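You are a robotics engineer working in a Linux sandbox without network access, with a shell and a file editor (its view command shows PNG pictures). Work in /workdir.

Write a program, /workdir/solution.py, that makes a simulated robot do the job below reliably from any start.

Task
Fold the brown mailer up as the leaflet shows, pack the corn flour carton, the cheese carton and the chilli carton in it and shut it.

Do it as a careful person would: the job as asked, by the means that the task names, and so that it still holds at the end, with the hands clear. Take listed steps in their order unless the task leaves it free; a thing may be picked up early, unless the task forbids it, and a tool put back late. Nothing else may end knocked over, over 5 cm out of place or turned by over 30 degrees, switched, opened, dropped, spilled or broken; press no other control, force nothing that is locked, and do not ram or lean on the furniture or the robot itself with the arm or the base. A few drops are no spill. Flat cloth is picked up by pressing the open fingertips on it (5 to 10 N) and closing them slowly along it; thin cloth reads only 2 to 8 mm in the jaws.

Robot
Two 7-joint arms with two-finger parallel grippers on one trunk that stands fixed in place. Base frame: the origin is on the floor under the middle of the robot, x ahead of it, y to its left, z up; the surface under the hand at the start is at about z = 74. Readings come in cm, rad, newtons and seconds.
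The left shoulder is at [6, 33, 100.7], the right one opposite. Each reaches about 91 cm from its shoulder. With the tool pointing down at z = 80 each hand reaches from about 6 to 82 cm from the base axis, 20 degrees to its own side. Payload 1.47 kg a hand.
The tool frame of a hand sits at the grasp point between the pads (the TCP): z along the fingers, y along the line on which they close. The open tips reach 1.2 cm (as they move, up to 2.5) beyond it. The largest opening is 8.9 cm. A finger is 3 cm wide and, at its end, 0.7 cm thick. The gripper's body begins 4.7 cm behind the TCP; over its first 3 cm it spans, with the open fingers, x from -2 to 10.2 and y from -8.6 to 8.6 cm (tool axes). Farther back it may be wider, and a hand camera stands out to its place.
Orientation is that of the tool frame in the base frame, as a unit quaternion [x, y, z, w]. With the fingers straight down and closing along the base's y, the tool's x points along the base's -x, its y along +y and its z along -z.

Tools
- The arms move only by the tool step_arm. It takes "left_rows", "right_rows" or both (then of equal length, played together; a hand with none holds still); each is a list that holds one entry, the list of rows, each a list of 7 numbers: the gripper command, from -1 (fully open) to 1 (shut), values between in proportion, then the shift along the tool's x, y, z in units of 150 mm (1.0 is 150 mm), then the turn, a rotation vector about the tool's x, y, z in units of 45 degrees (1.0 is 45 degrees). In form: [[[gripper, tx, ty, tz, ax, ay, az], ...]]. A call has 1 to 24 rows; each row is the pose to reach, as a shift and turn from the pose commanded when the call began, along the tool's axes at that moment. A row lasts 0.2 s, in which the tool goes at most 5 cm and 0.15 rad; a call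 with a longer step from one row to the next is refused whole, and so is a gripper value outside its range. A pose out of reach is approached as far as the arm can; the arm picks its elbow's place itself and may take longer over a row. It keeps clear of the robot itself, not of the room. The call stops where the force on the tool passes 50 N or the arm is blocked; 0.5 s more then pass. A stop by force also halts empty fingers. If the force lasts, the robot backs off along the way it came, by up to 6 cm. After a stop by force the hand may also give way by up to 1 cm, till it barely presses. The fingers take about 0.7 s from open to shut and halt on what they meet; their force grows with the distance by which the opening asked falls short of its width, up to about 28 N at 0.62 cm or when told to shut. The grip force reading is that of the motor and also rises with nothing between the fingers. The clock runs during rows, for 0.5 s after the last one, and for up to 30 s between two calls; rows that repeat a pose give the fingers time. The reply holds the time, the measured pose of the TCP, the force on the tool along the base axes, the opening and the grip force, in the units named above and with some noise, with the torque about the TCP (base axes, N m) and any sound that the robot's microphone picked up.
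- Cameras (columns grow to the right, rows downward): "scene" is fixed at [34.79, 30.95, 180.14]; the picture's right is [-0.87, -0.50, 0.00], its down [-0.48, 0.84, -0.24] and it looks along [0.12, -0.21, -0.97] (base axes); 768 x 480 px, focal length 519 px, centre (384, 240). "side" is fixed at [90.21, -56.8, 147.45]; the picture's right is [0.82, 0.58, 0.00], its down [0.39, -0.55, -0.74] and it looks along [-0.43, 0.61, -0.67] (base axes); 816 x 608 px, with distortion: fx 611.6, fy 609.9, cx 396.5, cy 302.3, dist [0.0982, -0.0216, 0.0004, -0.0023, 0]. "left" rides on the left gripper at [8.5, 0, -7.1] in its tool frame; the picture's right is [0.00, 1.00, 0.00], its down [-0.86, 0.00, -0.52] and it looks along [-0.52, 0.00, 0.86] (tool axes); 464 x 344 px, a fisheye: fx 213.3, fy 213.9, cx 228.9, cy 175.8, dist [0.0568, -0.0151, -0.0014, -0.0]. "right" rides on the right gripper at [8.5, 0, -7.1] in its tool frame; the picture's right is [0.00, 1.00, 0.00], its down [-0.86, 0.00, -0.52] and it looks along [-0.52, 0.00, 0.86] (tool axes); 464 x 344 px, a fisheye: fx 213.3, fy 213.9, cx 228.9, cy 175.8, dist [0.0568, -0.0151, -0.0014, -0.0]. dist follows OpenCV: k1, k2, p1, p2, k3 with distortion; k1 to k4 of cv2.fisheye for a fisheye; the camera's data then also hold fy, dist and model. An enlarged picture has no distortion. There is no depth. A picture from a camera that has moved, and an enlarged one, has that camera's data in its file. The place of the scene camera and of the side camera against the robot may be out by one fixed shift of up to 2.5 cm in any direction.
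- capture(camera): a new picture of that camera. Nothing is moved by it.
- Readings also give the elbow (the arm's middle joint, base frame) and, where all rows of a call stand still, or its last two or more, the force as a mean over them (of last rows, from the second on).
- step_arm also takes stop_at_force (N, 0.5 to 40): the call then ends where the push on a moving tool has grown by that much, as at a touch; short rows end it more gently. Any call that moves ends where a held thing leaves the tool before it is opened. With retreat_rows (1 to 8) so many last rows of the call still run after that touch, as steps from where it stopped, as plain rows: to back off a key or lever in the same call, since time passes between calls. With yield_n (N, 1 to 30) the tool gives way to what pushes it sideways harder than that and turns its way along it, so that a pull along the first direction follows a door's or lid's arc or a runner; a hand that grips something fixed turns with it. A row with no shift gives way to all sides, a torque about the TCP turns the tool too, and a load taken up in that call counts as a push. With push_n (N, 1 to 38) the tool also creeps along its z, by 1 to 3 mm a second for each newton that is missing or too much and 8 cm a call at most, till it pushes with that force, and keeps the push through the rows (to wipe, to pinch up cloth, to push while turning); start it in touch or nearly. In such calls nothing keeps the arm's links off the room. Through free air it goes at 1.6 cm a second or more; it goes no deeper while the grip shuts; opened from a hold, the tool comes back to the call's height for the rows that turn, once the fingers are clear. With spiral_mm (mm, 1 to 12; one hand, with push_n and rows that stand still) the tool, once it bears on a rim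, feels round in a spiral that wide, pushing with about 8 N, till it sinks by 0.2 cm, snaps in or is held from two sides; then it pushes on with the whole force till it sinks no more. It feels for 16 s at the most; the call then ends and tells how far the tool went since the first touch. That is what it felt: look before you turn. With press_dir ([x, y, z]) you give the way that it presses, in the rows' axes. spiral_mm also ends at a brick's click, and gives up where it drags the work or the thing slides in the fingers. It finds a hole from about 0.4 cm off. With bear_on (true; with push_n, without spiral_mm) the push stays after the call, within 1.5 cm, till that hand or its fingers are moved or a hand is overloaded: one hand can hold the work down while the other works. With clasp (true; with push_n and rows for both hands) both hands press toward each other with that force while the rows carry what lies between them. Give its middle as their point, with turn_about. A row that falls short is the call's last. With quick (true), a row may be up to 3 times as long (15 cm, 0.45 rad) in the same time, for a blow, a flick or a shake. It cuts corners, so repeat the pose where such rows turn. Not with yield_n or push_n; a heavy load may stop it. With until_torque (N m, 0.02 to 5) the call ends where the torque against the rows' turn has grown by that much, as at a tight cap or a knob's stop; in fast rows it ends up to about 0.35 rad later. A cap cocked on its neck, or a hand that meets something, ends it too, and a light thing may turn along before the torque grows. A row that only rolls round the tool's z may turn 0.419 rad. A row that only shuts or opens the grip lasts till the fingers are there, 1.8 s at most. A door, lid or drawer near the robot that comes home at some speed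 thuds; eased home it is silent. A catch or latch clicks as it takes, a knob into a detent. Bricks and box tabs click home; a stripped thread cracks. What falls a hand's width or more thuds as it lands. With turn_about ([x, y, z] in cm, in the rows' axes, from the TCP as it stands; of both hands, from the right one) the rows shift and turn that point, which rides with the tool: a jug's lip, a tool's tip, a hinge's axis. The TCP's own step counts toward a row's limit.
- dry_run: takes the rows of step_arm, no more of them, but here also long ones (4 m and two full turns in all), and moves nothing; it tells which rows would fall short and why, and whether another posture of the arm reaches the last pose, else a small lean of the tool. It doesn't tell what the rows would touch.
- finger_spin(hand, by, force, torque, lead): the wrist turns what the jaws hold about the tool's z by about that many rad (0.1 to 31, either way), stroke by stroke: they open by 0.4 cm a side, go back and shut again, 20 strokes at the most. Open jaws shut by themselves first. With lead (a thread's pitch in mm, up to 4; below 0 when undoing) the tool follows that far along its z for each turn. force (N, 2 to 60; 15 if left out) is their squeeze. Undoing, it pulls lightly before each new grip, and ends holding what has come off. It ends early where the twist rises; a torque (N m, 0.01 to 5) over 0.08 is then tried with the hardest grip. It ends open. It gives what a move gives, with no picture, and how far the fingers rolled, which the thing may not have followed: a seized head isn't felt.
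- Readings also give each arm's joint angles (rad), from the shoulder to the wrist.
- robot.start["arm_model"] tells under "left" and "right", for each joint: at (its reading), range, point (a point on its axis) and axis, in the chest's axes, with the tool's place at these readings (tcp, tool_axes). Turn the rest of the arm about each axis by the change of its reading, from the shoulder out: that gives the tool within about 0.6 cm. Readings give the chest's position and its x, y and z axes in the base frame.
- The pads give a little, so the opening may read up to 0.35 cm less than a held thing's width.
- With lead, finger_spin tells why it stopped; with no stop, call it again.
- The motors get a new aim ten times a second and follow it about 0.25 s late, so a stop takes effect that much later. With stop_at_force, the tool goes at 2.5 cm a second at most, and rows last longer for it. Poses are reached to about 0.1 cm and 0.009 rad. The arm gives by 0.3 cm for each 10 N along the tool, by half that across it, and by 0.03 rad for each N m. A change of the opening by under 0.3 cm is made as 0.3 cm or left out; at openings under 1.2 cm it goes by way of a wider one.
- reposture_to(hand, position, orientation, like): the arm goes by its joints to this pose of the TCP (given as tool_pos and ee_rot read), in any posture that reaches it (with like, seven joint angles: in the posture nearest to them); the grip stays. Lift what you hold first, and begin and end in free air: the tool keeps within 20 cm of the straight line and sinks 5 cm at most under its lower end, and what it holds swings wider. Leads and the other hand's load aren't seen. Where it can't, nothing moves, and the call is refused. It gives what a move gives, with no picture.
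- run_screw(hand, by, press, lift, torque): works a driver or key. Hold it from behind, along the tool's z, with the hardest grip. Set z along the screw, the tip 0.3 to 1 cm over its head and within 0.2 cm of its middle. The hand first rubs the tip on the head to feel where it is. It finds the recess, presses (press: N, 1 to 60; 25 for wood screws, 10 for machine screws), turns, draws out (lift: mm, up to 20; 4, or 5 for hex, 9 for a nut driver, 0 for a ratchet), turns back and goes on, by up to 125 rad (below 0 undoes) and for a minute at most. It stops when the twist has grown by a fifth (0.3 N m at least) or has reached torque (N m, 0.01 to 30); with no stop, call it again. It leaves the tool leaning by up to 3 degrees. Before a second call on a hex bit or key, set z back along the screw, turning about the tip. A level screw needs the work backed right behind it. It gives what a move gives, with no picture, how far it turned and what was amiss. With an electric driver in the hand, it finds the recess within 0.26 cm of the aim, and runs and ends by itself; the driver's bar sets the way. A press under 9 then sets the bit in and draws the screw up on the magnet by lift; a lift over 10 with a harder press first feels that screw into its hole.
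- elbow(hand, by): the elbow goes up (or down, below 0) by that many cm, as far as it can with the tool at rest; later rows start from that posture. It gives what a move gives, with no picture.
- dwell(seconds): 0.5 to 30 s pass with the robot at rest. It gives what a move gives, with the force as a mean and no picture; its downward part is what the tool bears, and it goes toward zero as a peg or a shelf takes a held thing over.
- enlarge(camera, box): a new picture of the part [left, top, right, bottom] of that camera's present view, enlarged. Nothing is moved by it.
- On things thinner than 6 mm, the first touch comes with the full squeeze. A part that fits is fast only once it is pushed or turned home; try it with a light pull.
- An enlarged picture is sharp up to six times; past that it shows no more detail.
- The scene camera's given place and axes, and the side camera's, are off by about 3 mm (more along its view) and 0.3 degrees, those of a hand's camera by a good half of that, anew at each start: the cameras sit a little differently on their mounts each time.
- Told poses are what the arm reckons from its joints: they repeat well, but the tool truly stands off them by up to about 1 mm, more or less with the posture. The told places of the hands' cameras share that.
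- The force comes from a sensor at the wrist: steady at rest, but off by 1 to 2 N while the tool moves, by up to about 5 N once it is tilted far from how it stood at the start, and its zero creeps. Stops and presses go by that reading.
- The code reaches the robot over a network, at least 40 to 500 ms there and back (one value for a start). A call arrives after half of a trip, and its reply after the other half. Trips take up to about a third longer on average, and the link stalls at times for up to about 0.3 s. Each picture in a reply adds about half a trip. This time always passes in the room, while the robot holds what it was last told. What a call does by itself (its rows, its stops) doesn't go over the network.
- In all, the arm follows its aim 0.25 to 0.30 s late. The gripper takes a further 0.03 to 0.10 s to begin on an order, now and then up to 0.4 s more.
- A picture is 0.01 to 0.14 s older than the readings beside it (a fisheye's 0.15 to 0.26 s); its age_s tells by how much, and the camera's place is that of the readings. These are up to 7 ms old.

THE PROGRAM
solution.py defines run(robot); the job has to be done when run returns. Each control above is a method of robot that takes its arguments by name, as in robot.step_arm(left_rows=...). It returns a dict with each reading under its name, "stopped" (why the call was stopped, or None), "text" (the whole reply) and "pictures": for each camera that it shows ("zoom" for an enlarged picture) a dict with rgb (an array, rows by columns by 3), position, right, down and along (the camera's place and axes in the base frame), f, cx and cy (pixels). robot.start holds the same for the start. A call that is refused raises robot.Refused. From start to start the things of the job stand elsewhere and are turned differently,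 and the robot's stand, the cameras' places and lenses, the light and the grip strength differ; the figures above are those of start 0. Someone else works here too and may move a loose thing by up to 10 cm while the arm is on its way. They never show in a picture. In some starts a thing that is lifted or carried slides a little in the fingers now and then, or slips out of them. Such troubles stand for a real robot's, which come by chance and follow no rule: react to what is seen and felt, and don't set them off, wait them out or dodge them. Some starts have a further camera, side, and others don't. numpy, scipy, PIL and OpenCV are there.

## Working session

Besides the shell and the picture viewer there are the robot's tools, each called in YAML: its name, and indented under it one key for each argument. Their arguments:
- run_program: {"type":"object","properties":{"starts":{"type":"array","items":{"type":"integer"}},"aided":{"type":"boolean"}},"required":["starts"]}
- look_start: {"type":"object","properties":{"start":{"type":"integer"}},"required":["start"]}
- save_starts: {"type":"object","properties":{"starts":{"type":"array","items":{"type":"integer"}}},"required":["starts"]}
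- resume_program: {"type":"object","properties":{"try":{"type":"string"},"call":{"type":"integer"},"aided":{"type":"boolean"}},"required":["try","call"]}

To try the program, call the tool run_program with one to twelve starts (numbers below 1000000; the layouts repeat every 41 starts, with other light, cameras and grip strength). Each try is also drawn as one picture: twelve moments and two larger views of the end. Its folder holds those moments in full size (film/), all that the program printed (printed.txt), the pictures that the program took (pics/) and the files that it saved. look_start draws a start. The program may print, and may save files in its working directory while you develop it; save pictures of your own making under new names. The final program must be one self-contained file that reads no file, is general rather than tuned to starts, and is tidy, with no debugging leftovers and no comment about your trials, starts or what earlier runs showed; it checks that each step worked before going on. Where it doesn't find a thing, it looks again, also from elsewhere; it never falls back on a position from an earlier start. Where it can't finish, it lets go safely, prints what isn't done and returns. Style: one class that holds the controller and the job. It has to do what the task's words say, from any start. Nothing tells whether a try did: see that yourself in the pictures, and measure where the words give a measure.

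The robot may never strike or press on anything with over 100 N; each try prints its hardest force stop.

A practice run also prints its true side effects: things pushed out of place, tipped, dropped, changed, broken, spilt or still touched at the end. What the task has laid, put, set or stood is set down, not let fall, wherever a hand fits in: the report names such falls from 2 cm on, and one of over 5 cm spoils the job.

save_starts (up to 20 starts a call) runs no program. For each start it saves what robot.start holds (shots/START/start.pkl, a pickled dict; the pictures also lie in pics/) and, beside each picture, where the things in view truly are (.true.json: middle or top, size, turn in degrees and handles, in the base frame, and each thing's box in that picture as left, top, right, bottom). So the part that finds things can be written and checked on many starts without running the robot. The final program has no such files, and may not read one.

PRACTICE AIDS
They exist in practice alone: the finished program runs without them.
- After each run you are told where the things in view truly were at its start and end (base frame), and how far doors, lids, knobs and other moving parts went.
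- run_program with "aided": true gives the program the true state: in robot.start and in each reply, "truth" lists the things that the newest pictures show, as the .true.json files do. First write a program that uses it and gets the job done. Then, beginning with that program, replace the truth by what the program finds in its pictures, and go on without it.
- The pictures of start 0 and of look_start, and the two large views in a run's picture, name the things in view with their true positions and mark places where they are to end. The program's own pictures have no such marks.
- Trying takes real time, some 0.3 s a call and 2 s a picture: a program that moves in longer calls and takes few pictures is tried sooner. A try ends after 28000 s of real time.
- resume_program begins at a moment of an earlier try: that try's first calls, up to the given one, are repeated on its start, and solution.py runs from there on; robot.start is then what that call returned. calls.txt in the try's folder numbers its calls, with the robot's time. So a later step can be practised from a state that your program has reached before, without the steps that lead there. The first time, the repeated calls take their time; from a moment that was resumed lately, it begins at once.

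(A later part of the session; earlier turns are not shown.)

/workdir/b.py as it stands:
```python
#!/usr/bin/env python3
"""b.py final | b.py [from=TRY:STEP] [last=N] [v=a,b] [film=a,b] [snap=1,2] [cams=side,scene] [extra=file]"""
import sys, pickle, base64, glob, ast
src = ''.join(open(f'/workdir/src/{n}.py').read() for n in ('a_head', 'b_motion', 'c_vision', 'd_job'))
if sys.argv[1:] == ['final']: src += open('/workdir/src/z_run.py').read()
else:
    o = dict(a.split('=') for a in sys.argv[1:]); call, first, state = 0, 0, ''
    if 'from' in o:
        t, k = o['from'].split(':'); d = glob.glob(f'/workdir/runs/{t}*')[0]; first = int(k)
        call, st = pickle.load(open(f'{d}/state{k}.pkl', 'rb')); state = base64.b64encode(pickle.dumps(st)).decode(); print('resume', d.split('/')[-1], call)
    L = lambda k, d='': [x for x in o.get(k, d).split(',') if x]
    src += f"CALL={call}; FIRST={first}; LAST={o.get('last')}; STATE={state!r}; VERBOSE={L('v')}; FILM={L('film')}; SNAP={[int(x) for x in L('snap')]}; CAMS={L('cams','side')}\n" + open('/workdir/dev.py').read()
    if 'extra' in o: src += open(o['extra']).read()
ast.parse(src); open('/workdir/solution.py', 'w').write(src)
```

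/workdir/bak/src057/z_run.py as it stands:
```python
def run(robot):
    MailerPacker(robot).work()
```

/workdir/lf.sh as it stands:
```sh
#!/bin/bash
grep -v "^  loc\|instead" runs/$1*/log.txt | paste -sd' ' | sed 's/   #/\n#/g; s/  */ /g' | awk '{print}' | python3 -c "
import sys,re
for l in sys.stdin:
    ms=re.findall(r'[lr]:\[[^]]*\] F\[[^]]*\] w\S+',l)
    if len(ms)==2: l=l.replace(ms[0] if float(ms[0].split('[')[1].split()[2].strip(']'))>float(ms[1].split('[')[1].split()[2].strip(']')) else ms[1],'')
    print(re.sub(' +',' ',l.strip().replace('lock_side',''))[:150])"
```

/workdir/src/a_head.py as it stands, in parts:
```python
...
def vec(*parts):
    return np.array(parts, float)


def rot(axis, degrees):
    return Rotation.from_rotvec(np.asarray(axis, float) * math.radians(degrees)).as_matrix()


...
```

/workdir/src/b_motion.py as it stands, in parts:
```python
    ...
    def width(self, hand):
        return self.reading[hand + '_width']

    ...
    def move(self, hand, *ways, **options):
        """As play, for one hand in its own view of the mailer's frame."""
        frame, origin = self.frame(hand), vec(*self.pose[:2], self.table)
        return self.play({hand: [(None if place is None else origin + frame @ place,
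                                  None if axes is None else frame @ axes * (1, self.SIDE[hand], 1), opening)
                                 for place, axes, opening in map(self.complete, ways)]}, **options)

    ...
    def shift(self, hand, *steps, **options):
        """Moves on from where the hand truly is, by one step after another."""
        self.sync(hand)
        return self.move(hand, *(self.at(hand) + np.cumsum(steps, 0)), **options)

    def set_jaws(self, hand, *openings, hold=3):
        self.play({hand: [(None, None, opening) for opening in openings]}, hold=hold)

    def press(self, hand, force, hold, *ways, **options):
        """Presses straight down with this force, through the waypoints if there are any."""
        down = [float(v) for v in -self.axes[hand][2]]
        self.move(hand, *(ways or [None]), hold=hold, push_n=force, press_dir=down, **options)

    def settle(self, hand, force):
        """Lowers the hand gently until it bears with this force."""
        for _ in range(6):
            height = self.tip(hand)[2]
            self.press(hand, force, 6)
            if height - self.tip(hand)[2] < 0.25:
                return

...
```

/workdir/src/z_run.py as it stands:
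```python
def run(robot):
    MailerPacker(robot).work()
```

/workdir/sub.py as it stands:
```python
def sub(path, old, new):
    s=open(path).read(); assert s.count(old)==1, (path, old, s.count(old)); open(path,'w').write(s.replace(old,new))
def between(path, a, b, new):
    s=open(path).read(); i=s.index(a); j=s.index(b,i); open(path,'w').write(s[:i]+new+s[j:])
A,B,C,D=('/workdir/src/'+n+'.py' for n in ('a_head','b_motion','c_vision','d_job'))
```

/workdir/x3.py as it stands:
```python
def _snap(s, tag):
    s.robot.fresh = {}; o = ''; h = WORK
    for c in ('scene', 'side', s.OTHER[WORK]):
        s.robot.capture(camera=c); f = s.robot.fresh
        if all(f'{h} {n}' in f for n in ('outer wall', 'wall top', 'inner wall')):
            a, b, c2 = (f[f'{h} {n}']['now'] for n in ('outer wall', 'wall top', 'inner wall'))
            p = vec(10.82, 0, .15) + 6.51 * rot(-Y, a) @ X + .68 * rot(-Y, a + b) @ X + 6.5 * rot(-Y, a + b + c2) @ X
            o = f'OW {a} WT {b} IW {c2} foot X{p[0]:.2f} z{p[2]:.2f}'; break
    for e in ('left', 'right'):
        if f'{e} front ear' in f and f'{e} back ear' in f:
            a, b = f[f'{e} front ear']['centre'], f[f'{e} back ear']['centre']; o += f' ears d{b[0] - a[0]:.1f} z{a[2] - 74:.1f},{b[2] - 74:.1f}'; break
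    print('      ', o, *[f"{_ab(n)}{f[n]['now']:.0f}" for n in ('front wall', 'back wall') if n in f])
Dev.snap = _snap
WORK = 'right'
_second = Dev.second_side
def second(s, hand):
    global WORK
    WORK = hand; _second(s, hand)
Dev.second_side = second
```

resume_program:
  try: "058_start13"
  call: 228
  aided: true

```text
start 13: the program ran to its end; ended at 626 s after 118 calls; force stops 0; side effects: none; picture: runs/063_start13/film.png
truly, at the start (base frame, cm): brown mailer middle [54.9, 18.2, 74.1], turned 120.0 degrees; corn flour carton middle [52.8, 45.7, 75.0], turned -44.0 degrees; brown mailer inside top [54.5, 18.0, 74.3], turned 120.0 degrees; cheese carton middle [48.8, -28.0, 74.9], turned 76.0 degrees; chilli carton middle [62.0, -14.3, 74.9], turned 51.0 degrees; brown mailer left lid wing middle [44.2, -1.8, 74.1], turned to 0.0 degrees (shut 90.0, open 0.0); brown mailer right back ear middle [40.0, 25.1, 74.1], turned to 0.0 degrees (shut 90.0, open 0.0); brown mailer tuck flap middle [30.3, 4.2, 74.1], turned to -0.0 degrees (shut 90.0, open 0.0); brown mailer lid middle [38.2, 8.7, 74.1], turned to 0.0 degrees (shut 90.0, open 0.0); brown mailer right lid wing middle [32.1, 19.2, 74.1], turned to 0.0 degrees (shut 90.0, open 0.0); brown mailer back wall middle [46.5, 13.4, 74.1], turned to -0.0 degrees (shut 90.0, open 0.0); brown mailer right outer wall middle [47.9, 30.5, 74.1], turned to 0.0 degrees (shut 90.0, open 0.0); brown mailer left back ear middle [53.2, 1.9, 74.1], turned to 0.0 degrees (shut 90.0, open 0.0); brown mailer right wall top middle [46.1, 33.6, 74.1], turned to 0.0 degrees (shut 90.0, open 0.0); brown mailer right inner wall middle [44.3, 36.7, 74.1], turned to 0.0 degrees (shut 90.0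, open 0.0); brown mailer right front ear middle [56.5, 34.6, 74.1], turned to -0.0 degrees (shut 90.0, open 0.0)
truly, at the end (base frame, cm): brown mailer middle [46.0, -3.0, 74.1], turned -88.0 degrees; corn flour carton middle [53.9, 46.9, 75.0], turned -160.0 degrees; brown mailer inside top [46.4, -3.0, 74.3], turned -88.0 degrees; cheese carton middle [48.2, -38.9, 74.9], turned 160.0 degrees; chilli carton middle [62.0, -39.0, 74.9], turned 160.0 degrees; brown mailer left lid wing middle [52.3, 9.3, 87.0], turned to -0.6 degrees (shut 90.0, open 0.0); brown mailer right lid wing middle [53.0, -14.9, 87.0], turned to 1.2 degrees (shut 90.0, open 0.0); brown mailer left wall top middle [45.6, 7.5, 80.7], turned to 89.9 degrees (shut 90.0, open 0.0); brown mailer right wall top middle [46.4, -13.5, 80.7], turned to 88.2 degrees (shut 90.0, open 0.0); brown mailer left outer wall middle [45.6, 7.8, 77.4], turned to 89.6 degrees (shut 90.0, open 0.0); brown mailer left front ear middle [42.1, 7.4, 77.3], turned to 89.6 degrees (shut 90.0, open 0.0); brown mailer right outer wall middle [46.4, -13.9, 77.4], turned to 89.6 degrees (shut 90.0, open 0.0); brown mailer left inner wall middle [45.6, 7.1, 77.5], turned to 89.5 degrees (shut 90.0, open 0.0); brown mailer right front ear middle [42.8, -13.7, 77.3], turned to 89.6 degrees (shut 90.0, open 0.0); brown mailer right inner wall middle [46.4, -13.2, 77.5], turned to 91.2 degrees (shut 90.0, open 0.0); brown mailer left back ear middle [49.2, 7.6, 77.3], turned to 89.6 degrees (shut 90.0, open 0.0)
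truly, parts that move: brown mailer left lid wing turns from 90 (shut) to 0 (open) degrees: 0 at the start, -0.6 to 1.4 on the way, -0.6 at the end; brown mailer right back ear turns from 90 (shut) to 0 (open) degrees: 0 at the start, 0 to 108.5 on the way, 89.6 at the end; brown mailer tuck flap turns from 90 (shut) to 0 (open) degrees: -0 at the start, -0 to -0 on the way, 0 at the end; brown mailer lid turns from 90 (shut) to 0 (open) degrees: 0 at the start, -2.1 to 0 on the way, -1.1 at the end; brown mailer right lid wing turns from 90 (shut) to 0 (open) degrees: 0 at the start, 0 to 1.3 on the way, 1.2 at the end; brown mailer back wall turns from 90 (shut) to 0 (open) degrees: -0 at the start, -0 to 89.3 on the way, 89.3 at the end; brown mailer right outer wall turns from 90 (shut) to 0 (open) degrees: 0 at the start, 0 to 96.8 on the way, 89.6 at the end; brown mailer left back ear turns from 90 (shut) to 0 (open) degrees: 0 at the start, 0 to 90 on the way, 89.6 at the end
```

```bash
cd /workdir; ./lf.sh 063
```

```text
9 rolling the right side wall #228 t=0 real=0
#235 clamp_ears:974 l:[10.7 0.6 6.6] F[ 0.4 -0.1 -0.3] w8.88
#236 clamp_ears:975 l:[10.6 0.8 5.6] F[0.8 0.6 5. ] w8.96
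#237 clamp_ears:976 l:[10.7 0. 5.7] F[0.3 0. 7.2] w4.39
#238 :985 r:[9.5 0. 1.5] F[-2.5 0.7 0.1] w2.96 OW 90.2 WT 98.8 IW 60.8 foot X7.88 z0.45 ears d7.4 z3.4,3.3
#241 :986 r:[10.5 -0. 1.8] F[ 0.1 -0.6 -0.7] w1.33 ['HELD-LEFT'] OW 89.6 WT 70.1 IW 105.8 foot X9.72 z0.42 ears d7.3 z3.4,3.4
#243 :987 r:[10.5 -0. 1.8] F[0.5 0.3 0.5] w1.36 OW 89.7 WT 69.8 IW 106.3 foot X9.74 z0.42 ears d7.5 z3.4,3.4
#245 :988 r:[10.5 0.3 2. ] F[ 0.2 -0.6 0. ] w1.36 OW 89.7 WT 69.8 IW 106.2 foot X9.73 z0.42 ears d7.4 z3.4,3.4
#247 :989 r:[10.4 0.3 1.5] F[ 3.5 -2.6 10. ] w1.4 OW 89.7 WT 70.1 IW 105.8 foot X9.72 z0.41 ears d7.4 z3.4,3.4
#249 :989 r:[10.4 0.3 1.5] F[ 3.3 -2.5 9.7] w1.4 OW 89.7 WT 70.1 IW 105.8 foot X9.72 z0.41 ears d7.4 z3.4,3.4
#251 :991 r:[10.4 0.3 1.4] F[ 4.9 -4.9 21.3] w1.44 OW 89.8 WT 70.3 IW 105.6 foot X9.72 z0.41 ears d7.4 z3.4,3.4
#253 :992 r:[10.5 0.3 1.4] F[ 7.8 -3.1 23.9] w1.0 OW 90.0 WT 74.6 IW 105.6 foot X10.19 z0.34 ears d7.4 z3.4,3.4
#255 :993 r:[10.4 0.3 1.2] F[ 5.9 -3.3 22.3] w1.08 ['heard: click, click'] OW 90.0 WT 89.9 IW 89.8 foot X10.11 z0.16 ears d7.4 z3.4,3.4
#257 :996 r:[10.4 0.3 1.2] F[-0.8 -0.3 0.2] w2.48 OW 89.6 WT 89.4 IW 90.0 foot X10.07 z0.17 ears d7.4 z3.4,3.4
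#259 :997 r:[10.4 -0. 2.3] F[-0.4 -0.3 0.1] w2.48 OW 89.6 WT 89.4 IW 90.0 foot X10.07 z0.17 ears d7.4 z3.4,3.4 10 rolling the left side wall #266 t=53
#276 :985 l:[ 9.5 -0. 1.5] F[ 0.2 0.5 -0.6] w2.83 ['HELD-LEFT'] OW 90.3 WT 99.2 IW 59.7 foot X7.81 z0.47 ears d7.2 z3.4,3.4
#278 :986 l:[10.5 -0. 1.8] F[-3.1 -0. -1.1] w1.4 OW 89.6 WT 70.8 IW 104.3 foot X9.62 z0.42 ears d7.3 z3.5,3.5
#280 :987 l:[10.5 -0. 1.8] F[-1.7 -0.1 0.4] w1.44 OW 89.6 WT 70.4 IW 104.7 foot X9.63 z0.42 ears d7.3 z3.4,3.4
#282 :988 l:[10.5 0.3 2. ] F[-2. 0.2 -0.2] w1.44 OW 89.6 WT 70.5 IW 104.7 foot X9.64 z0.42 ears d7.3 z3.4,3.4
#284 :989 l:[10.4 0.3 1.5] F[ 0.9 -1.6 10.1] w1.44 OW 89.6 WT 70.5 IW 104.6 foot X9.63 z0.42 ears d7.3 z3.4,3.4
#286 :989 l:[10.4 0.3 1.5] F[ 0.9 -1.6 9.9] w1.44 OW 89.6 WT 70.5 IW 104.6 foot X9.63 z0.42 ears d7.3 z3.4,3.4
#288 :991 l:[10.3 0.2 1.4] F[ 3.4 -3.1 21. ] w1.44 OW 89.6 WT 70.7 IW 104.4 foot X9.62 z0.42 ears d7.3 z3.4,3.4
#290 :992 l:[10.5 0.3 1.4] F[ 4.5 -2.3 21.2] w1.12 OW 89.9 WT 69.4 IW 109.2 foot X10.03 z0.40 ears d7.3 z3.4,3.4
#292 :993 l:[10.4 0.3 1.4] F[ 4.6 -3.4 22.1] w1.12 OW 89.8 WT 69.8 IW 108.9 foot X10.04 z0.40 ears d7.2 z3.4,3.4
#294 :991 l:[10.2 0.3 1.4] F[ 4.9 -2.6 26.9] w1.44 OW 90.3 WT 69.2 IW 109.5 foot X10.04 z0.40 ears d7.2 z3.4,3.4
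#296 :992 l:[10.4 0.3 1.4] F[ 5.8 -4.1 30. ] w1.08 OW 89.9 WT 69.5 IW 109.3 foot X10.05 z0.40 ears d7.3 z3.4,3.4
#298 :993 l:[10.3 0.4 1.4] F[ 5.6 -2.5 26.1] w1.12 OW 89.8 WT 70.0 IW 108.7 foot X10.03 z0.40 ears d7.3 z3.4,3.4
#300 :991 l:[10.1 0.3 1.4] F[ 5.4 -3.8 32. ] w1.44 OW 90.3 WT 69.4 IW 109.2 foot X10.02 z0.40 ears d7.3 z3.4,3.4
#302 :992 l:[10.4 0.4 1.4] F[ 7.2 -4.3 33.3] w1.08 OW 89.9 WT 69.5 IW 109.1 foot X10.02 z0.40 ears d7.3 z3.4,3.4
#304 :993 l:[10.3 0.4 1.4] F[ 5.4 -3.3 30.6] w1.12 OW 89.8 WT 70.1 IW 108.5 foot X10.02 z0.40 ears d7.3 z3.4,3.4
#306 :991 l:[10.1 0.4 1.3] F[ 4.5 -2.3 31.6] w1.44 OW 90.4 WT 69.3 IW 109.2 foot X10.01 z0.40 ears d7.3 z3.4,3.4
#308 :992 l:[10.3 0.4 1.3] F[ 7.7 -2.5 33.6] w1.08 OW 89.9 WT 69.6 IW 109.0 foot X10.02 z0.40 ears d7.3 z3.4,3.4
#310 :993 l:[10.3 0.4 1.4] F[ 6.5 -2.7 32.9] w1.12 OW 89.8 WT 70.1 IW 108.4 foot X10.01 z0.40 ears d7.2 z3.4,3.4
#312 :996 l:[10.3 0.4 1.4] F[0.1 0.1 0.1] w2.48 OW 89.9 WT 69.5 IW 109.0 foot X10.01 z0.40 ears d7.3 z3.4,3.4
#314 :997 l:[10.5 -0.1 1.8] F[ 0.4 0.1 -0.8] w2.48 OW 89.8 WT 69.6 IW 108.9 foot X10.01 z0.40 ears d7.2 z3.4,3.4
#316 :999 l:[ 8.6 -0. 7.2] F[0.5 0. 0.2] w5.95 OW 89.9 WT 69.5 IW 108.8 foot X9.99 z0.40 ears d7.2 z3.4,3.4
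#318 :985 l:[ 9.5 -0. 1.5] F[0.7 0. 0.1] w2.83 OW 89.8 WT 69.5 IW 108.7 foot X9.98 z0.40 ears d7.3 z3.4,3.4
#320 :986 l:[10.5 -0. 1.8] F[-0.9 0.7 -5.5] w1.2 OW 89.9 WT 71.8 IW 108.3 foot X10.19 z0.37 ears d7.3 z3.7,3.7
#322 :987 l:[10.5 -0. 1.8] F[-1.6 0.3 0.6] w1.33 OW 89.7 WT 75.0 IW 104.1 foot X10.06 z0.34 ears d7.3 z3.4,3.4
#324 :988 l:[10.5 0.3 2. ] F[0.2 0.2 0. ] w1.27 OW 89.7 WT 75.9 IW 103.2 foot X10.06 z0.33 ears d7.3 z3.4,3.4
#326 :989 l:[10.3 0.3 1.4] F[ 1. -1.8 10.1] w1.27 ['heard: click, click'] OW 90.4 WT 81.1 IW 98.2 foot X10.07 z0.26 ears d7.2 z3.3,3.3
#328 :989 l:[10.3 0.3 1.4] F[ 0.8 -1.3 10.1] w1.27 OW 90.4 WT 81.1 IW 98.2 foot X10.07 z0.26 ears d7.1 z3.3,3.3
#330 :991 l:[10.3 0.3 1.3] F[ 5.7 -4.2 22.9] w1.36 OW 90.4 WT 88.7 IW 91.7 foot X10.19 z0.17 ears d7.1 z3.3,3.3
#332 :992 l:[10.5 0.4 1.2] F[ 3.8 -1.7 18.7] w0.96 OW 89.6 WT 90.4 IW 90.0 foot X10.19 z0.16 ears d7.2 z3.3,3.3
#334 :993 l:[10.4 0.4 1.2] F[ 4. -1.4 20.7] w1.0 OW 89.8 WT 90.7 IW 89.7 foot X10.19 z0.15 ears d7.1 z3.3,3.3
#336 :996 l:[10.4 0.4 1.2] F[ 0.6 0.2 -0.1] w2.48 OW 89.6 WT 89.9 IW 89.5 foot X10.07 z0.17 ears d7.1 z3.3,3.3
#338 :997 l:[10.6 0. 2.2] F[0.5 0.3 0. ] w2.48 OW 89.6 WT 89.9 IW 89.5 foot X10.07 z0.17 ears d7.1 z3.3,3.3 DONE #346 t=626 real=359
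```

```bash
cd /workdir; cat > /tmp/e.py <<'EOF'
import sys; sys.path.insert(0,'/workdir')
from sub import *
between(D, "        self.move(hand, (vec(9.9, 0, 1.5), None, 2.2), (vec(10.48", "        self.set_jaws(hand, 2.5, hold=2)\n        self.shift(hand, vec(0, -0.3, 1.8)", '''        self.move(hand, (vec(9.9, 0, 1.4), None, 2.2), (vec(10.35, 0, 1.5), None, 0), speed=4, hold=4)
        for _ in range(3):
            self.set_jaws(hand, self.width(hand) + 0.6, hold=1)
            self.move(hand, vec(10.4, 0, 0.8), (vec(10.48, 0, 0.9), None, 0), speed=4, hold=5)
            if self.width(hand) < 1.03:
                break
        self.set_jaws(hand, 1.35, hold=2)
        self.move(hand, vec(10.48, 0, 1.5), (vec(10.48, 0.3, 2), rot(X, 24) @ self.ACROSS), speed=5, hold=1)
        self.settle(hand, 10)
        for force in (22, 30):
            self.press(hand, force, 4, (None, None, 1.35))
            self.press(hand, force, 2, *[(None, None, opening) for opening in (1, 0.7, 0.4, 0)])
            self.press(hand, force, 8, (None, None, 1))
            if self.clicks > clicks:
                break
''')
EOF
python3 /tmp/e.py
./b.py from=058_start13:9 last=11 v=lock_side,clamp_ears film=lock_side extra=x3.py
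```

```text
resume 058_start13 228
```

resume_program:
  try: "058_start13"
  call: 228
  aided: true

```text
start 13: the program ran to its end; ended at 615 s after 99 calls; force stops 0; side effects: none; picture: runs/064_start13/film.png
truly, at the start (base frame, cm): brown mailer middle [54.9, 18.2, 74.1], turned 120.0 degrees; corn flour carton middle [52.8, 45.7, 75.0], turned -44.0 degrees; brown mailer inside top [54.5, 18.0, 74.3], turned 120.0 degrees; cheese carton middle [48.8, -28.0, 74.9], turned 76.0 degrees; chilli carton middle [62.0, -14.3, 74.9], turned 51.0 degrees; brown mailer left lid wing middle [44.2, -1.8, 74.1], turned to 0.0 degrees (shut 90.0, open 0.0); brown mailer right back ear middle [40.0, 25.1, 74.1], turned to 0.0 degrees (shut 90.0, open 0.0); brown mailer tuck flap middle [30.3, 4.2, 74.1], turned to -0.0 degrees (shut 90.0, open 0.0); brown mailer lid middle [38.2, 8.7, 74.1], turned to 0.0 degrees (shut 90.0, open 0.0); brown mailer right lid wing middle [32.1, 19.2, 74.1], turned to 0.0 degrees (shut 90.0, open 0.0); brown mailer back wall middle [46.5, 13.4, 74.1], turned to -0.0 degrees (shut 90.0, open 0.0); brown mailer right outer wall middle [47.9, 30.5, 74.1], turned to 0.0 degrees (shut 90.0, open 0.0); brown mailer left back ear middle [53.2, 1.9, 74.1], turned to 0.0 degrees (shut 90.0, open 0.0); brown mailer right wall top middle [46.1, 33.6, 74.1], turned to 0.0 degrees (shut 90.0, open 0.0); brown mailer right inner wall middle [44.3, 36.7, 74.1], turned to 0.0 degrees (shut 90.0, open 0.0); brown mailer right front ear middle [56.5, 34.6, 74.1], turned to -0.0 degrees (shut 90.0, open 0.0)
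truly, at the end (base frame, cm): brown mailer middle [46.0, -3.1, 74.1], turned -88.0 degrees; corn flour carton middle [53.9, 46.9, 75.0], turned -160.0 degrees; brown mailer inside top [46.4, -3.0, 74.3], turned -88.0 degrees; cheese carton middle [48.2, -38.9, 74.9], turned 160.0 degrees; chilli carton middle [62.0, -39.0, 74.9], turned 160.0 degrees; brown mailer left lid wing middle [52.3, 9.3, 87.0], turned to -0.4 degrees (shut 90.0, open 0.0); brown mailer right lid wing middle [53.1, -14.9, 87.0], turned to 1.2 degrees (shut 90.0, open 0.0); brown mailer left wall top middle [45.6, 7.5, 80.6], turned to 90.7 degrees (shut 90.0, open 0.0); brown mailer right wall top middle [46.4, -13.6, 80.7], turned to 88.8 degrees (shut 90.0, open 0.0); brown mailer left outer wall middle [45.6, 7.8, 77.4], turned to 89.6 degrees (shut 90.0, open 0.0); brown mailer left front ear middle [42.0, 7.3, 77.3], turned to 89.6 degrees (shut 90.0, open 0.0); brown mailer right outer wall middle [46.4, -13.9, 77.4], turned to 89.6 degrees (shut 90.0, open 0.0); brown mailer left inner wall middle [45.6, 7.1, 77.4], turned to 88.7 degrees (shut 90.0, open 0.0); brown mailer right front ear middle [42.8, -13.7, 77.3], turned to 89.6 degrees (shut 90.0, open 0.0); brown mailer right inner wall middle [46.3, -13.2, 77.5], turned to 90.6 degrees (shut 90.0, open 0.0); brown mailer left back ear middle [49.2, 7.6, 77.3], turned to 89.6 degrees (shut 90.0, open 0.0)
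truly, parts that move: brown mailer left lid wing turns from 90 (shut) to 0 (open) degrees: 0 at the start, -0.4 to 1.4 on the way, -0.4 at the end; brown mailer right back ear turns from 90 (shut) to 0 (open) degrees: 0 at the start, 0 to 108.8 on the way, 89.6 at the end; brown mailer tuck flap turns from 90 (shut) to 0 (open) degrees: -0 at the start, -0 to -0 on the way, 0 at the end; brown mailer lid turns from 90 (shut) to 0 (open) degrees: 0 at the start, -1.6 to 0 on the way, -1.2 at the end; brown mailer right lid wing turns from 90 (shut) to 0 (open) degrees: 0 at the start, 0 to 1.3 on the way, 1.2 at the end; brown mailer back wall turns from 90 (shut) to 0 (open) degrees: -0 at the start, -0 to 89.3 on the way, 89.3 at the end; brown mailer right outer wall turns from 90 (shut) to 0 (open) degrees: 0 at the start, 0 to 96.9 on the way, 89.6 at the end; brown mailer left back ear turns from 90 (shut) to 0 (open) degrees: 0 at the start, 0 to 90.1 on the way, 89.6 at the end
```

```bash
cd /workdir; ./lf.sh 064 | sed 's/ears.*//'
```

```text
9 rolling the right side wall #228 t=0 real=0
#235 clamp_
#236 clamp_
#237 clamp_
#238 :985 r:[9.5 0. 1.5] F[-2.7 0.5 -0.1] w2.92 OW 90.0 WT 98.8 IW 61.1 foot X7.91 z0.45 
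#241 :986 r:[10.3 0. 1.5] F[ 1.4 -2.8 6. ] w1.36 ['HELD-LEFT'] OW 89.6 WT 70.5 IW 104.7 foot X9.64 z0.42 
#243 :988 r:[10.3 0. 1.5] F[-0.3 0. 0.2] w2.0 OW 89.7 WT 69.8 IW 106.1 foot X9.72 z0.42 
#245 :989 r:[10.5 -0. 0.9] F[-0.1 -0.8 0.1] w1.2 OW 89.9 WT 72.1 IW 108.1 foot X10.20 z0.37 
#247 :988 r:[10.5 -0. 0.9] F[-0.1 0.1 0.1] w1.79 OW 89.7 WT 75.4 IW 103.8 foot X10.07 z0.34 
#249 :989 r:[10.5 -0. 0.9] F[-0.4 -0.3 -0.9] w1.23 OW 89.7 WT 76.3 IW 104.0 foot X10.19 z0.32 
#251 :988 r:[10.5 -0. 0.9] F[-0.5 0.1 0.3] w1.79 OW 89.7 WT 76.7 IW 102.5 foot X10.07 z0.32 
#253 :989 r:[10.5 -0. 0.9] F[-0.4 -0.3 -1. ] w1.23 OW 89.7 WT 77.4 IW 102.9 foot X10.19 z0.31 
#255 :992 r:[10.5 -0. 0.9] F[-0.5 -0.1 1.4] w1.36 OW 89.7 WT 77.4 IW 101.8 foot X10.07 z0.31 
#257 :993 r:[10.5 0.3 2. ] F[ 0.3 -0.1 0.2] w1.33 OW 89.7 WT 77.6 IW 101.7 foot X10.08 z0.31 
#259 :994 r:[10.3 0.3 1.4] F[ 0.9 -2.4 9.6] w1.33 ['heard: click, click'] OW 89.9 WT 80.3 IW 98.9 foot X10.06 z0.28 
#261 :994 r:[10.3 0.3 1.4] F[ 0.8 -2.1 9.8] w1.33 OW 89.9 WT 80.3 IW 98.9 foot X10.06 z0.28 
#263 :996 r:[10.3 0.3 1.3] F[ 3.9 -5.1 21.4] w1.36 OW 90.4 WT 88.4 IW 91.3 foot X10.11 z0.17 
#265 :997 r:[10.4 0.3 1.2] F[ 6.9 -6.2 23.9] w1.0 OW 89.7 WT 90.4 IW 90.1 foot X10.20 z0.16 
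#267 :998 r:[10.4 0.4 1.3] F[ 3.4 -3. 21.4] w1.04 OW 89.9 WT 91.0 IW 88.9 foot X10.13 z0.15 
#269 :1001 r:[10.4 0.4 1.3] F[-0.4 -0.2 0.3] w2.48 OW 89.6 WT 90.1 IW 89.3 foot X10.07 z0.16 
#271 :1002 r:[10.4 -0. 2.3] F[-0.4 -0.3 -0.1] w2.48 OW 89.6 WT 90.1 IW 89.3 foot X10.07 z0.16 
#287 :985 l:[9.5 0. 1.5] F[-0.8 -0.3 1.2] w2.79 OW 90.2 WT 99.1 IW 60.3 foot X7.86 z0.46 
#289 :986 l:[10.4 0. 1.5] F[-1.9 0.2 4.1] w1.36 OW 89.6 WT 70.6 IW 104.7 foot X9.65 z0.42 
#291 :988 l:[10.4 0. 1.5] F[0.6 0.1 0. ] w1.96 OW 89.6 WT 70.2 IW 105.3 foot X9.67 z0.42 
#293 :989 l:[10.5 -0. 0.9] F[-3.1 0.4 -0.3] w1.27 OW 89.7 WT 69.7 IW 107.6 foot X9.88 z0.41 
#295 :988 l:[10.5 -0. 0.9] F[-0.8 -0. -0.3] w1.85 OW 89.9 WT 69.4 IW 108.7 foot X9.97 z0.40 
#297 :989 l:[10.5 -0. 0.9] F[-2.9 -0.1 0. ] w1.2 OW 89.8 WT 75.0 IW 105.2 foot X10.19 z0.34 
#299 :988 l:[10.5 -0. 0.9] F[-0.3 0.1 0. ] w1.79 OW 89.7 WT 75.4 IW 103.8 foot X10.07 z0.34 
#301 :989 l:[10.5 -0. 0.9] F[-3. 0.8 -0.2] w1.2 OW 89.7 WT 76.3 IW 103.9 foot X10.18 z0.32 
#303 :992 l:[10.5 -0. 0.9] F[-2.3 0.1 0.3] w1.44 OW 89.7 WT 76.6 IW 102.6 foot X10.07 z0.32 
#305 :993 l:[10.5 0.3 2. ] F[ 0.1 0. -0.3] w1.36 OW 89.7 WT 77.0 IW 102.2 foot X10.07 z0.32 
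#307 :994 l:[10.3 0.2 1.3] F[ 1.4 -0.5 9.4] w1.36 ['heard: click, click'] OW 90.4 WT 84.2 IW 95.2 foot X10.07 z0.22 
#309 :994 l:[10.3 0.3 1.3] F[ 1.5 -1.6 10.2] w1.36 OW 90.4 WT 84.2 IW 95.2 foot X10.07 z0.22 
#311 :996 l:[10.2 0.2 1.2] F[ 4. -3.4 22. ] w1.36 OW 90.4 WT 88.9 IW 91.5 foot X10.19 z0.17 
#313 :997 l:[10.3 0.3 1.2] F[ 3.1 -1.5 19.2] w0.96 OW 89.9 WT 91.8 IW 88.6 foot X10.19 z0.14 
#315 :998 l:[10.3 0.4 1.2] F[ 3.9 -0.6 20.2] w1.0 OW 90.2 WT 91.8 IW 88.6 foot X10.19 z0.14 
#317 :1001 l:[10.3 0.4 1.2] F[ 0.3 -0.1 0.1] w2.48 OW 89.6 WT 90.7 IW 88.7 foot X10.07 z0.16 
#319 :1002 l:[10.5 -0. 2.2] F[ 0.4 -0.1 -0.1] w2.48 OW 89.6 WT 90.7 IW 88.7 foot X10.07 z0.16 
```

```bash
cd /workdir; cat > /tmp/e.py <<'EOF'
import sys; sys.path.insert(0,'/workdir')
from sub import *
sub(D, "(vec(10.48, 0, 0.9), None, 0), speed=4, hold=5)", "(vec(10.48, 0, 0.9), None, 0), speed=4, hold=9)")
EOF
python3 /tmp/e.py; ./b.py snap=15 cams=scene,side v=peel
```

```text
(no output)
```

run_program:
  starts: [8,9,10,11]
  aided: true

```text
start 8: the program ran to its end; ended at 812 s after 375 calls; force stops 0; side effects: none; picture: runs/065_start8/film.png
truly, at the start (base frame, cm): brown mailer middle [45.7, 7.2, 74.1], turned -52.0 degrees; corn flour carton middle [48.2, 50.8, 75.0], turned 64.0 degrees; brown mailer inside top [46.0, 7.4, 74.3], turned -52.0 degrees; cheese carton middle [50.1, -28.1, 74.9], turned 129.0 degrees; chilli carton middle [64.9, -16.7, 74.9], turned 27.0 degrees; brown mailer left lid wing middle [53.6, 28.5, 74.1], turned to 0.0 degrees (shut 90.0, open 0.0); brown mailer tuck flap middle [68.1, 24.4, 74.1], turned to -0.0 degrees (shut 90.0, open 0.0); brown mailer lid middle [60.9, 18.8, 74.1], turned to -0.0 degrees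 (shut 90.0, open 0.0); brown mailer left back ear middle [45.1, 23.6, 74.1], turned to 0.0 degrees (shut 90.0, open 0.0); brown mailer back wall middle [53.4, 13.1, 74.1], turned to -0.0 degrees (shut 90.0, open 0.0); brown mailer right front ear middle [46.3, -9.2, 74.1], turned to -0.0 degrees (shut 90.0, open 0.0); brown mailer left outer wall middle [37.1, 18.3, 74.1], turned to 0.0 degrees (shut 90.0, open 0.0); brown mailer right wall top middle [56.5, -6.8, 74.1], turned to 0.0 degrees (shut 90.0, open 0.0); brown mailer right lid wing middle [68.4, 9.3, 74.1], turned to 0.0 degrees (shut 90.0, open 0.0); brown mailer right outer wall middle [54.3, -4.0, 74.1], turned to 0.0 degrees (shut 90.0, open 0.0); brown mailer right inner wall middle [58.7, -9.6, 74.1], turned to 0.0 degrees (shut 90.0, open 0.0)
truly, at the end (base frame, cm): brown mailer left wall top middle [44.3, 7.6, 80.6], turned to 90.8 degrees (shut 90.0, open 0.0); brown mailer right wall top middle [45.7, -13.4, 80.7], turned to 88.1 degrees (shut 90.0, open 0.0); brown mailer left outer wall middle [44.3, 7.9, 77.4], turned to 89.6 degrees (shut 90.0, open 0.0); brown mailer right outer wall middle [45.8, -13.7, 77.4], turned to 89.6 degrees (shut 90.0, open 0.0); brown mailer left lid wing middle [44.4, 6.8, 78.0], turned to 89.1 degrees (shut 90.0, open 0.0); brown mailer right lid wing middle [45.7, -12.6, 78.0], turned to 89.1 degrees (shut 90.0, open 0.0); brown mailer left inner wall middle [44.3, 7.2, 77.4], turned to 88.6 degrees (shut 90.0, open 0.0); brown mailer right inner wall middle [45.7, -13.0, 77.5], turned to 91.3 degrees (shut 90.0, open 0.0); brown mailer lid middle [45.1, -2.9, 80.4], turned to 90.9 degrees (shut 90.0, open 0.0); brown mailer front wall middle [38.6, -3.3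, 77.4], turned to 89.2 degrees (shut 90.0, open 0.0); brown mailer tuck flap middle [38.9, -3.3, 77.3], turned to 88.7 degrees (shut 90.0, open 0.0); brown mailer back wall middle [51.3, -2.5, 77.4], turned to 91.2 degrees (shut 90.0, open 0.0)
truly, parts that move: brown mailer left lid wing turns from 90 (shut) to 0 (open) degrees: 0 at the start, -0.6 to 166.4 on the way, 89.1 at the end; brown mailer tuck flap turns from 90 (shut) to 0 (open) degrees: -0 at the start, -1.4 to 122.9 on the way, 88.7 at the end; brown mailer lid turns from 90 (shut) to 0 (open) degrees: -0 at the start, -18.5 to 91 on the way, 90.9 at the end; brown mailer left back ear turns from 90 (shut) to 0 (open) degrees: 0 at the start, -5 to 163.2 on the way, 89.6 at the end; brown mailer back wall turns from 90 (shut) to 0 (open) degrees: -0 at the start, -0 to 137.8 on the way, 91.2 at the end; brown mailer right front ear turns from 90 (shut) to 0 (open) degrees: -0 at the start, -5.4 to 168.4 on the way, 89.6 at the end; brown mailer left outer wall turns from 90 (shut) to 0 (open) degrees: 0 at the start, 0 to 90.6 on the way, 89.6 at the end; brown mailer right wall top turns from 90 (shut) to 0 (open) degrees: 0 at the start, -0.1 to 99.1 on the way, 88.1 at the end

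start 9: the program ran to its end; ended at 333 s after 151 calls; force stops 1, the hardest at 50 N; side effects: none; picture: runs/065_start9/film.png
truly, at the start (base frame, cm): brown mailer middle [46.0, -2.4, 74.1], turned -70.0 degrees; corn flour carton middle [32.0, 27.5, 75.0], turned 108.0 degrees; brown mailer inside top [46.3, -2.2, 74.3], turned -70.0 degrees; cheese carton middle [36.6, -41.3, 74.9], turned 128.0 degrees; chilli carton middle [59.8, -36.6, 74.9], turned -162.0 degrees; brown mailer left outer wall middle [41.0, 10.8, 74.1], turned to 0.0 degrees (shut 90.0, open 0.0); brown mailer left back ear middle [50.2, 13.5, 74.1], turned to 0.0 degrees (shut 90.0, open 0.0); brown mailer left wall top middle [39.8, 14.2, 74.1], turned to 0.0 degrees (shut 90.0, open 0.0); brown mailer left inner wall middle [38.6, 17.5, 74.1], turned to 0.0 degrees (shut 90.0, open 0.0); brown mailer back wall middle [55.0, 1.0, 74.1], turned to -0.0 degrees (shut 90.0, open 0.0); brown mailer left front ear middle [32.4, 6.8, 74.1], turned to -0.0 degrees (shut 90.0, open 0.0); brown mailer right front ear middle [41.7, -18.2, 74.1], turned to -0.0 degrees (shut 90.0, open 0.0); brown mailer left lid wing middle [59.8, 15.7, 74.1], turned to 0.0 degrees (shut 90.0, open 0.0); brown mailer right inner wall middle [53.4, -22.3, 74.1], turned to 0.0 degrees (shut 90.0, open 0.0); brown mailer front wall middle [36.9, -5.7, 74.1], turned to 0.0 degrees (shut 90.0, open 0.0); brown mailer right wall top middle [52.1, -19.0, 74.1], turned to 0.0 degrees (shut 90.0, open 0.0)
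truly, at the end (base frame, cm): brown mailer middle [45.7, -3.2, 74.1], turned -87.0 degrees; corn flour carton middle [32.8, 33.0, 75.0], turned 20.0 degrees; brown mailer inside top [46.1, -3.2, 74.3], turned -87.0 degrees; cheese carton middle [36.6, -41.3, 74.9], turned 128.0 degrees; chilli carton middle [59.9, -38.7, 74.9], turned -20.0 degrees; brown mailer right front ear middle [41.7, -14.2, 78.0], turned to 86.0 degrees (shut 90.0, open 0.0); brown mailer left back ear middle [53.1, 10.6, 76.7], turned to -1.0 degrees (shut 90.0, open 0.0); brown mailer left lid wing middle [58.4, 9.7, 84.9], turned to 0.0 degrees (shut 90.0, open 0.0); brown mailer left inner wall middle [44.5, 18.0, 74.2], turned to 0.1 degrees (shut 90.0, open 0.0); brown mailer front wall middle [38.3, -3.6, 77.2], turned to 71.3 degrees (shut 90.0, open 0.0); brown mailer left wall top middle [44.7, 14.5, 74.2], turned to -0.1 degrees (shut 90.0, open 0.0); brown mailer left outer wall middle [44.9, 10.9, 74.2], turned to 0.0 degrees (shut 90.0, open 0.0); brown mailer right outer wall middle [46.6, -17.3, 74.2], turned to 0.2 degrees (shut 90.0, open 0.0); brown mailer right wall top middle [46.8, -20.9, 74.2], turned to 0.0 degrees (shut 90.0, open 0.0); brown mailer right back ear middle [52.1, -13.8, 78.3], turned to 80.2 degrees (shut 90.0, open 0.0); brown mailer right inner wall middle [47.0, -24.4, 74.2], turned to -0.1 degrees (shut 90.0, open 0.0)
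truly, parts that move: brown mailer left outer wall turns from 90 (shut) to 0 (open) degrees: 0 at the start, 0 to 1.5 on the way, 0 at the end; brown mailer left back ear turns from 90 (shut) to 0 (open) degrees: 0 at the start, -4.9 to 0 on the way, -1 at the end; brown mailer left wall top turns from 90 (shut) to 0 (open) degrees: 0 at the start, -0.2 to 0.1 on the way, -0.1 at the end; brown mailer left inner wall turns from 90 (shut) to 0 (open) degrees: 0 at the start, 0 to 0.2 on the way, 0.1 at the end; brown mailer back wall turns from 90 (shut) to 0 (open) degrees: -0 at the start, -0 to 137.7 on the way, 56.7 at the end; brown mailer left front ear turns from 90 (shut) to 0 (open) degrees: -0 at the start, -4.1 to 170.4 on the way, 88.8 at the end; brown mailer right front ear turns from 90 (shut) to 0 (open) degrees: -0 at the start, -4.1 to 166.4 on the way, 86 at the end; brown mailer left lid wing turns from 90 (shut) to 0 (open) degrees: 0 at the start, 0 to 0 on the way, 0 at the end

start 10: the program ran to its end; ended at 768 s after 361 calls; force stops 0; side effects: none; picture: runs/065_start10/film.png
truly, at the start (base frame, cm): brown mailer middle [44.3, 1.8, 74.1], turned -72.0 degrees; corn flour carton middle [35.7, 42.6, 75.0], turned -15.0 degrees; brown mailer inside top [44.7, 1.9, 74.3], turned -72.0 degrees; cheese carton middle [49.7, -40.9, 74.9], turned -131.0 degrees; chilli carton middle [35.0, -40.7, 74.9], turned -51.0 degrees; brown mailer left outer wall middle [40.0, 15.2, 74.1], turned to 0.0 degrees (shut 90.0, open 0.0); brown mailer left back ear middle [49.3, 17.4, 74.1], turned to 0.0 degrees (shut 90.0, open 0.0); brown mailer left wall top middle [38.9, 18.6, 74.1], turned to 0.0 degrees (shut 90.0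, open 0.0); brown mailer left inner wall middle [37.8, 22.0, 74.1], turned to 0.0 degrees (shut 90.0, open 0.0); brown mailer back wall middle [53.5, 4.7, 74.1], turned to -0.0 degrees (shut 90.0, open 0.0); brown mailer left front ear middle [31.2, 11.6, 74.1], turned to -0.0 degrees (shut 90.0, open 0.0); brown mailer left lid wing middle [58.9, 19.2, 74.1], turned to 0.0 degrees (shut 90.0, open 0.0); brown mailer front wall middle [35.1, -1.2, 74.1], turned to 0.0 degrees (shut 90.0, open 0.0); brown mailer lid middle [62.5, 7.6, 74.1], turned to 0.0 degrees (shut 90.0, open 0.0); brown mailer right front ear middle [39.3, -13.9, 74.1], turned to -0.0 degrees (shut 90.0, open 0.0); brown mailer right inner wall middle [50.8, -18.4, 74.1], turned to 0.0 degrees (shut 90.0, open 0.0)
truly, at the end (base frame, cm): brown mailer right wall top middle [46.7, -13.5, 80.7], turned to 82.6 degrees (shut 90.0, open 0.0); brown mailer left wall top middle [44.7, 7.4, 80.7], turned to 89.2 degrees (shut 90.0, open 0.0); brown mailer right outer wall middle [46.7, -13.9, 77.4], turned to 89.6 degrees (shut 90.0, open 0.0); brown mailer left outer wall middle [44.7, 7.8, 77.4], turned to 89.6 degrees (shut 90.0, open 0.0); brown mailer right lid wing middle [46.6, -12.7, 78.0], turned to 89.1 degrees (shut 90.0, open 0.0); brown mailer right inner wall middle [46.6, -13.1, 77.5], turned to 96.7 degrees (shut 90.0, open 0.0); brown mailer left lid wing middle [44.8, 6.6, 78.0], turned to 89.1 degrees (shut 90.0, open 0.0); brown mailer left inner wall middle [44.7, 7.0, 77.5], turned to 90.2 degrees (shut 90.0, open 0.0); brown mailer lid middle [45.7, -3.1, 80.4], turned to 90.9 degrees (shut 90.0, open 0.0); brown mailer front wall middle [39.3, -3.7, 77.4], turned to 89.2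 degrees (shut 90.0, open 0.0); brown mailer tuck flap middle [39.6, -3.6, 77.3], turned to 88.7 degrees (shut 90.0, open 0.0); brown mailer back wall middle [52.0, -2.5, 77.4], turned to 91.2 degrees (shut 90.0, open 0.0)
truly, parts that move: brown mailer left outer wall turns from 90 (shut) to 0 (open) degrees: 0 at the start, 0 to 91.1 on the way, 89.6 at the end; brown mailer left back ear turns from 90 (shut) to 0 (open) degrees: 0 at the start, -4.1 to 159.7 on the way, 89.6 at the end; brown mailer left wall top turns from 90 (shut) to 0 (open) degrees: 0 at the start, -0.1 to 99.1 on the way, 89.2 at the end; brown mailer left inner wall turns from 90 (shut) to 0 (open) degrees: 0 at the start, 0 to 110.1 on the way, 90.2 at the end; brown mailer back wall turns from 90 (shut) to 0 (open) degrees: -0 at the start, -0 to 137.1 on the way, 91.2 at the end; brown mailer left front ear turns from 90 (shut) to 0 (open) degrees: -0 at the start, -3.8 to 171.2 on the way, 89.6 at the end; brown mailer left lid wing turns from 90 (shut) to 0 (open) degrees: 0 at the start, -0.4 to 165.5 on the way, 89.1 at the end; brown mailer front wall turns from 90 (shut) to 0 (open) degrees: 0 at the start, 0 to 135.7 on the way, 89.2 at the end

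start 11: the program ran to its end; ended at 851 s after 382 calls; force stops 0; side effects: none; picture: runs/065_start11/film.png
truly, at the start (base frame, cm): brown mailer middle [43.5, 8.6, 74.1], turned -77.0 degrees; corn flour carton middle [60.3, 38.4, 75.0], turned 141.0 degrees; brown mailer inside top [43.9, 8.7, 74.3], turned -77.0 degrees; cheese carton middle [49.1, -24.3, 74.9], turned -29.0 degrees; chilli carton middle [32.9, -24.1, 74.9], turned 76.0 degrees; brown mailer left outer wall middle [40.3, 22.4, 74.1], turned to 0.0 degrees (shut 90.0, open 0.0); brown mailer right inner wall middle [48.3, -12.1, 74.1], turned to 0.0 degrees (shut 90.0, open 0.0); brown mailer left wall top middle [39.5, 25.9, 74.1], turned to 0.0 degrees (shut 90.0, open 0.0); brown mailer left back ear middle [49.8, 23.8, 74.1], turned to 0.0 degrees (shut 90.0, open 0.0); brown mailer right wall top middle [47.5, -8.6, 74.1], turned to 0.0 degrees (shut 90.0, open 0.0); brown mailer left front ear middle [31.2, 19.5, 74.1], turned to -0.0 degrees (shut 90.0, open 0.0); brown mailer left inner wall middle [38.7, 29.3, 74.1], turned to 0.0 degrees (shut 90.0, open 0.0); brown mailer right outer wall middle [46.7, -5.1, 74.1], turned to 0.0 degrees (shut 90.0, open 0.0); brown mailer back wall middle [52.9, 10.8, 74.1], turned to -0.0 degrees (shut 90.0, open 0.0); brown mailer right front ear middle [37.2, -6.5, 74.1], turned to -0.0 degrees (shut 90.0, open 0.0); brown mailer front wall middle [34.1, 6.5, 74.1], turned to 0.0 degrees (shut 90.0, open 0.0)
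truly, at the end (base frame, cm): brown mailer right wall top middle [45.0, -13.2, 80.6], turned to 90.8 degrees (shut 90.0, open 0.0); brown mailer left wall top middle [43.5, 7.8, 80.7], turned to 89.5 degrees (shut 90.0, open 0.0); brown mailer right outer wall middle [45.1, -13.5, 77.4], turned to 89.6 degrees (shut 90.0, open 0.0); brown mailer left outer wall middle [43.4, 8.1, 77.4], turned to 89.6 degrees (shut 90.0, open 0.0); brown mailer right lid wing middle [45.0, -12.4, 78.0], turned to 89.1 degrees (shut 90.0, open 0.0); brown mailer left lid wing middle [43.5, 7.0, 78.0], turned to 89.1 degrees (shut 90.0, open 0.0); brown mailer right inner wall middle [45.0, -12.8, 77.4], turned to 88.5 degrees (shut 90.0, open 0.0); brown mailer left inner wall middle [43.5, 7.4, 77.5], turned to 89.8 degrees (shut 90.0, open 0.0); brown mailer lid middle [44.3, -2.7, 80.4], turned to 91.0 degrees (shut 90.0, open 0.0); brown mailer front wall middle [37.8, -3.2, 77.4], turned to 89.2 degrees (shut 90.0, open 0.0); brown mailer tuck flap middle [38.1, -3.2, 77.3], turned to 88.7 degrees (shut 90.0, open 0.0); brown mailer back wall middle [50.6, -2.2, 77.4], turned to 91.2 degrees (shut 90.0, open 0.0)
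truly, parts that move: brown mailer left outer wall turns from 90 (shut) to 0 (open) degrees: 0 at the start, 0 to 90.6 on the way, 89.6 at the end; brown mailer right inner wall turns from 90 (shut) to 0 (open) degrees: 0 at the start, -0.1 to 110.3 on the way, 88.5 at the end; brown mailer left wall top turns from 90 (shut) to 0 (open) degrees: 0 at the start, -0.1 to 99.2 on the way, 89.5 at the end; brown mailer left back ear turns from 90 (shut) to 0 (open) degrees: 0 at the start, -4.8 to 164.5 on the way, 89.6 at the end; brown mailer right wall top turns from 90 (shut) to 0 (open) degrees: 0 at the start, -0.2 to 99 on the way, 90.8 at the end; brown mailer left front ear turns from 90 (shut) to 0 (open) degrees: -0 at the start, -5.9 to 171.3 on the way, 89.6 at the end; brown mailer left inner wall turns from 90 (shut) to 0 (open) degrees: 0 at the start, 0 to 109.5 on the way, 89.8 at the end; brown mailer right outer wall turns from 90 (shut) to 0 (open) degrees: 0 at the start, 0 to 97.2 on the way, 89.6 at the end
```

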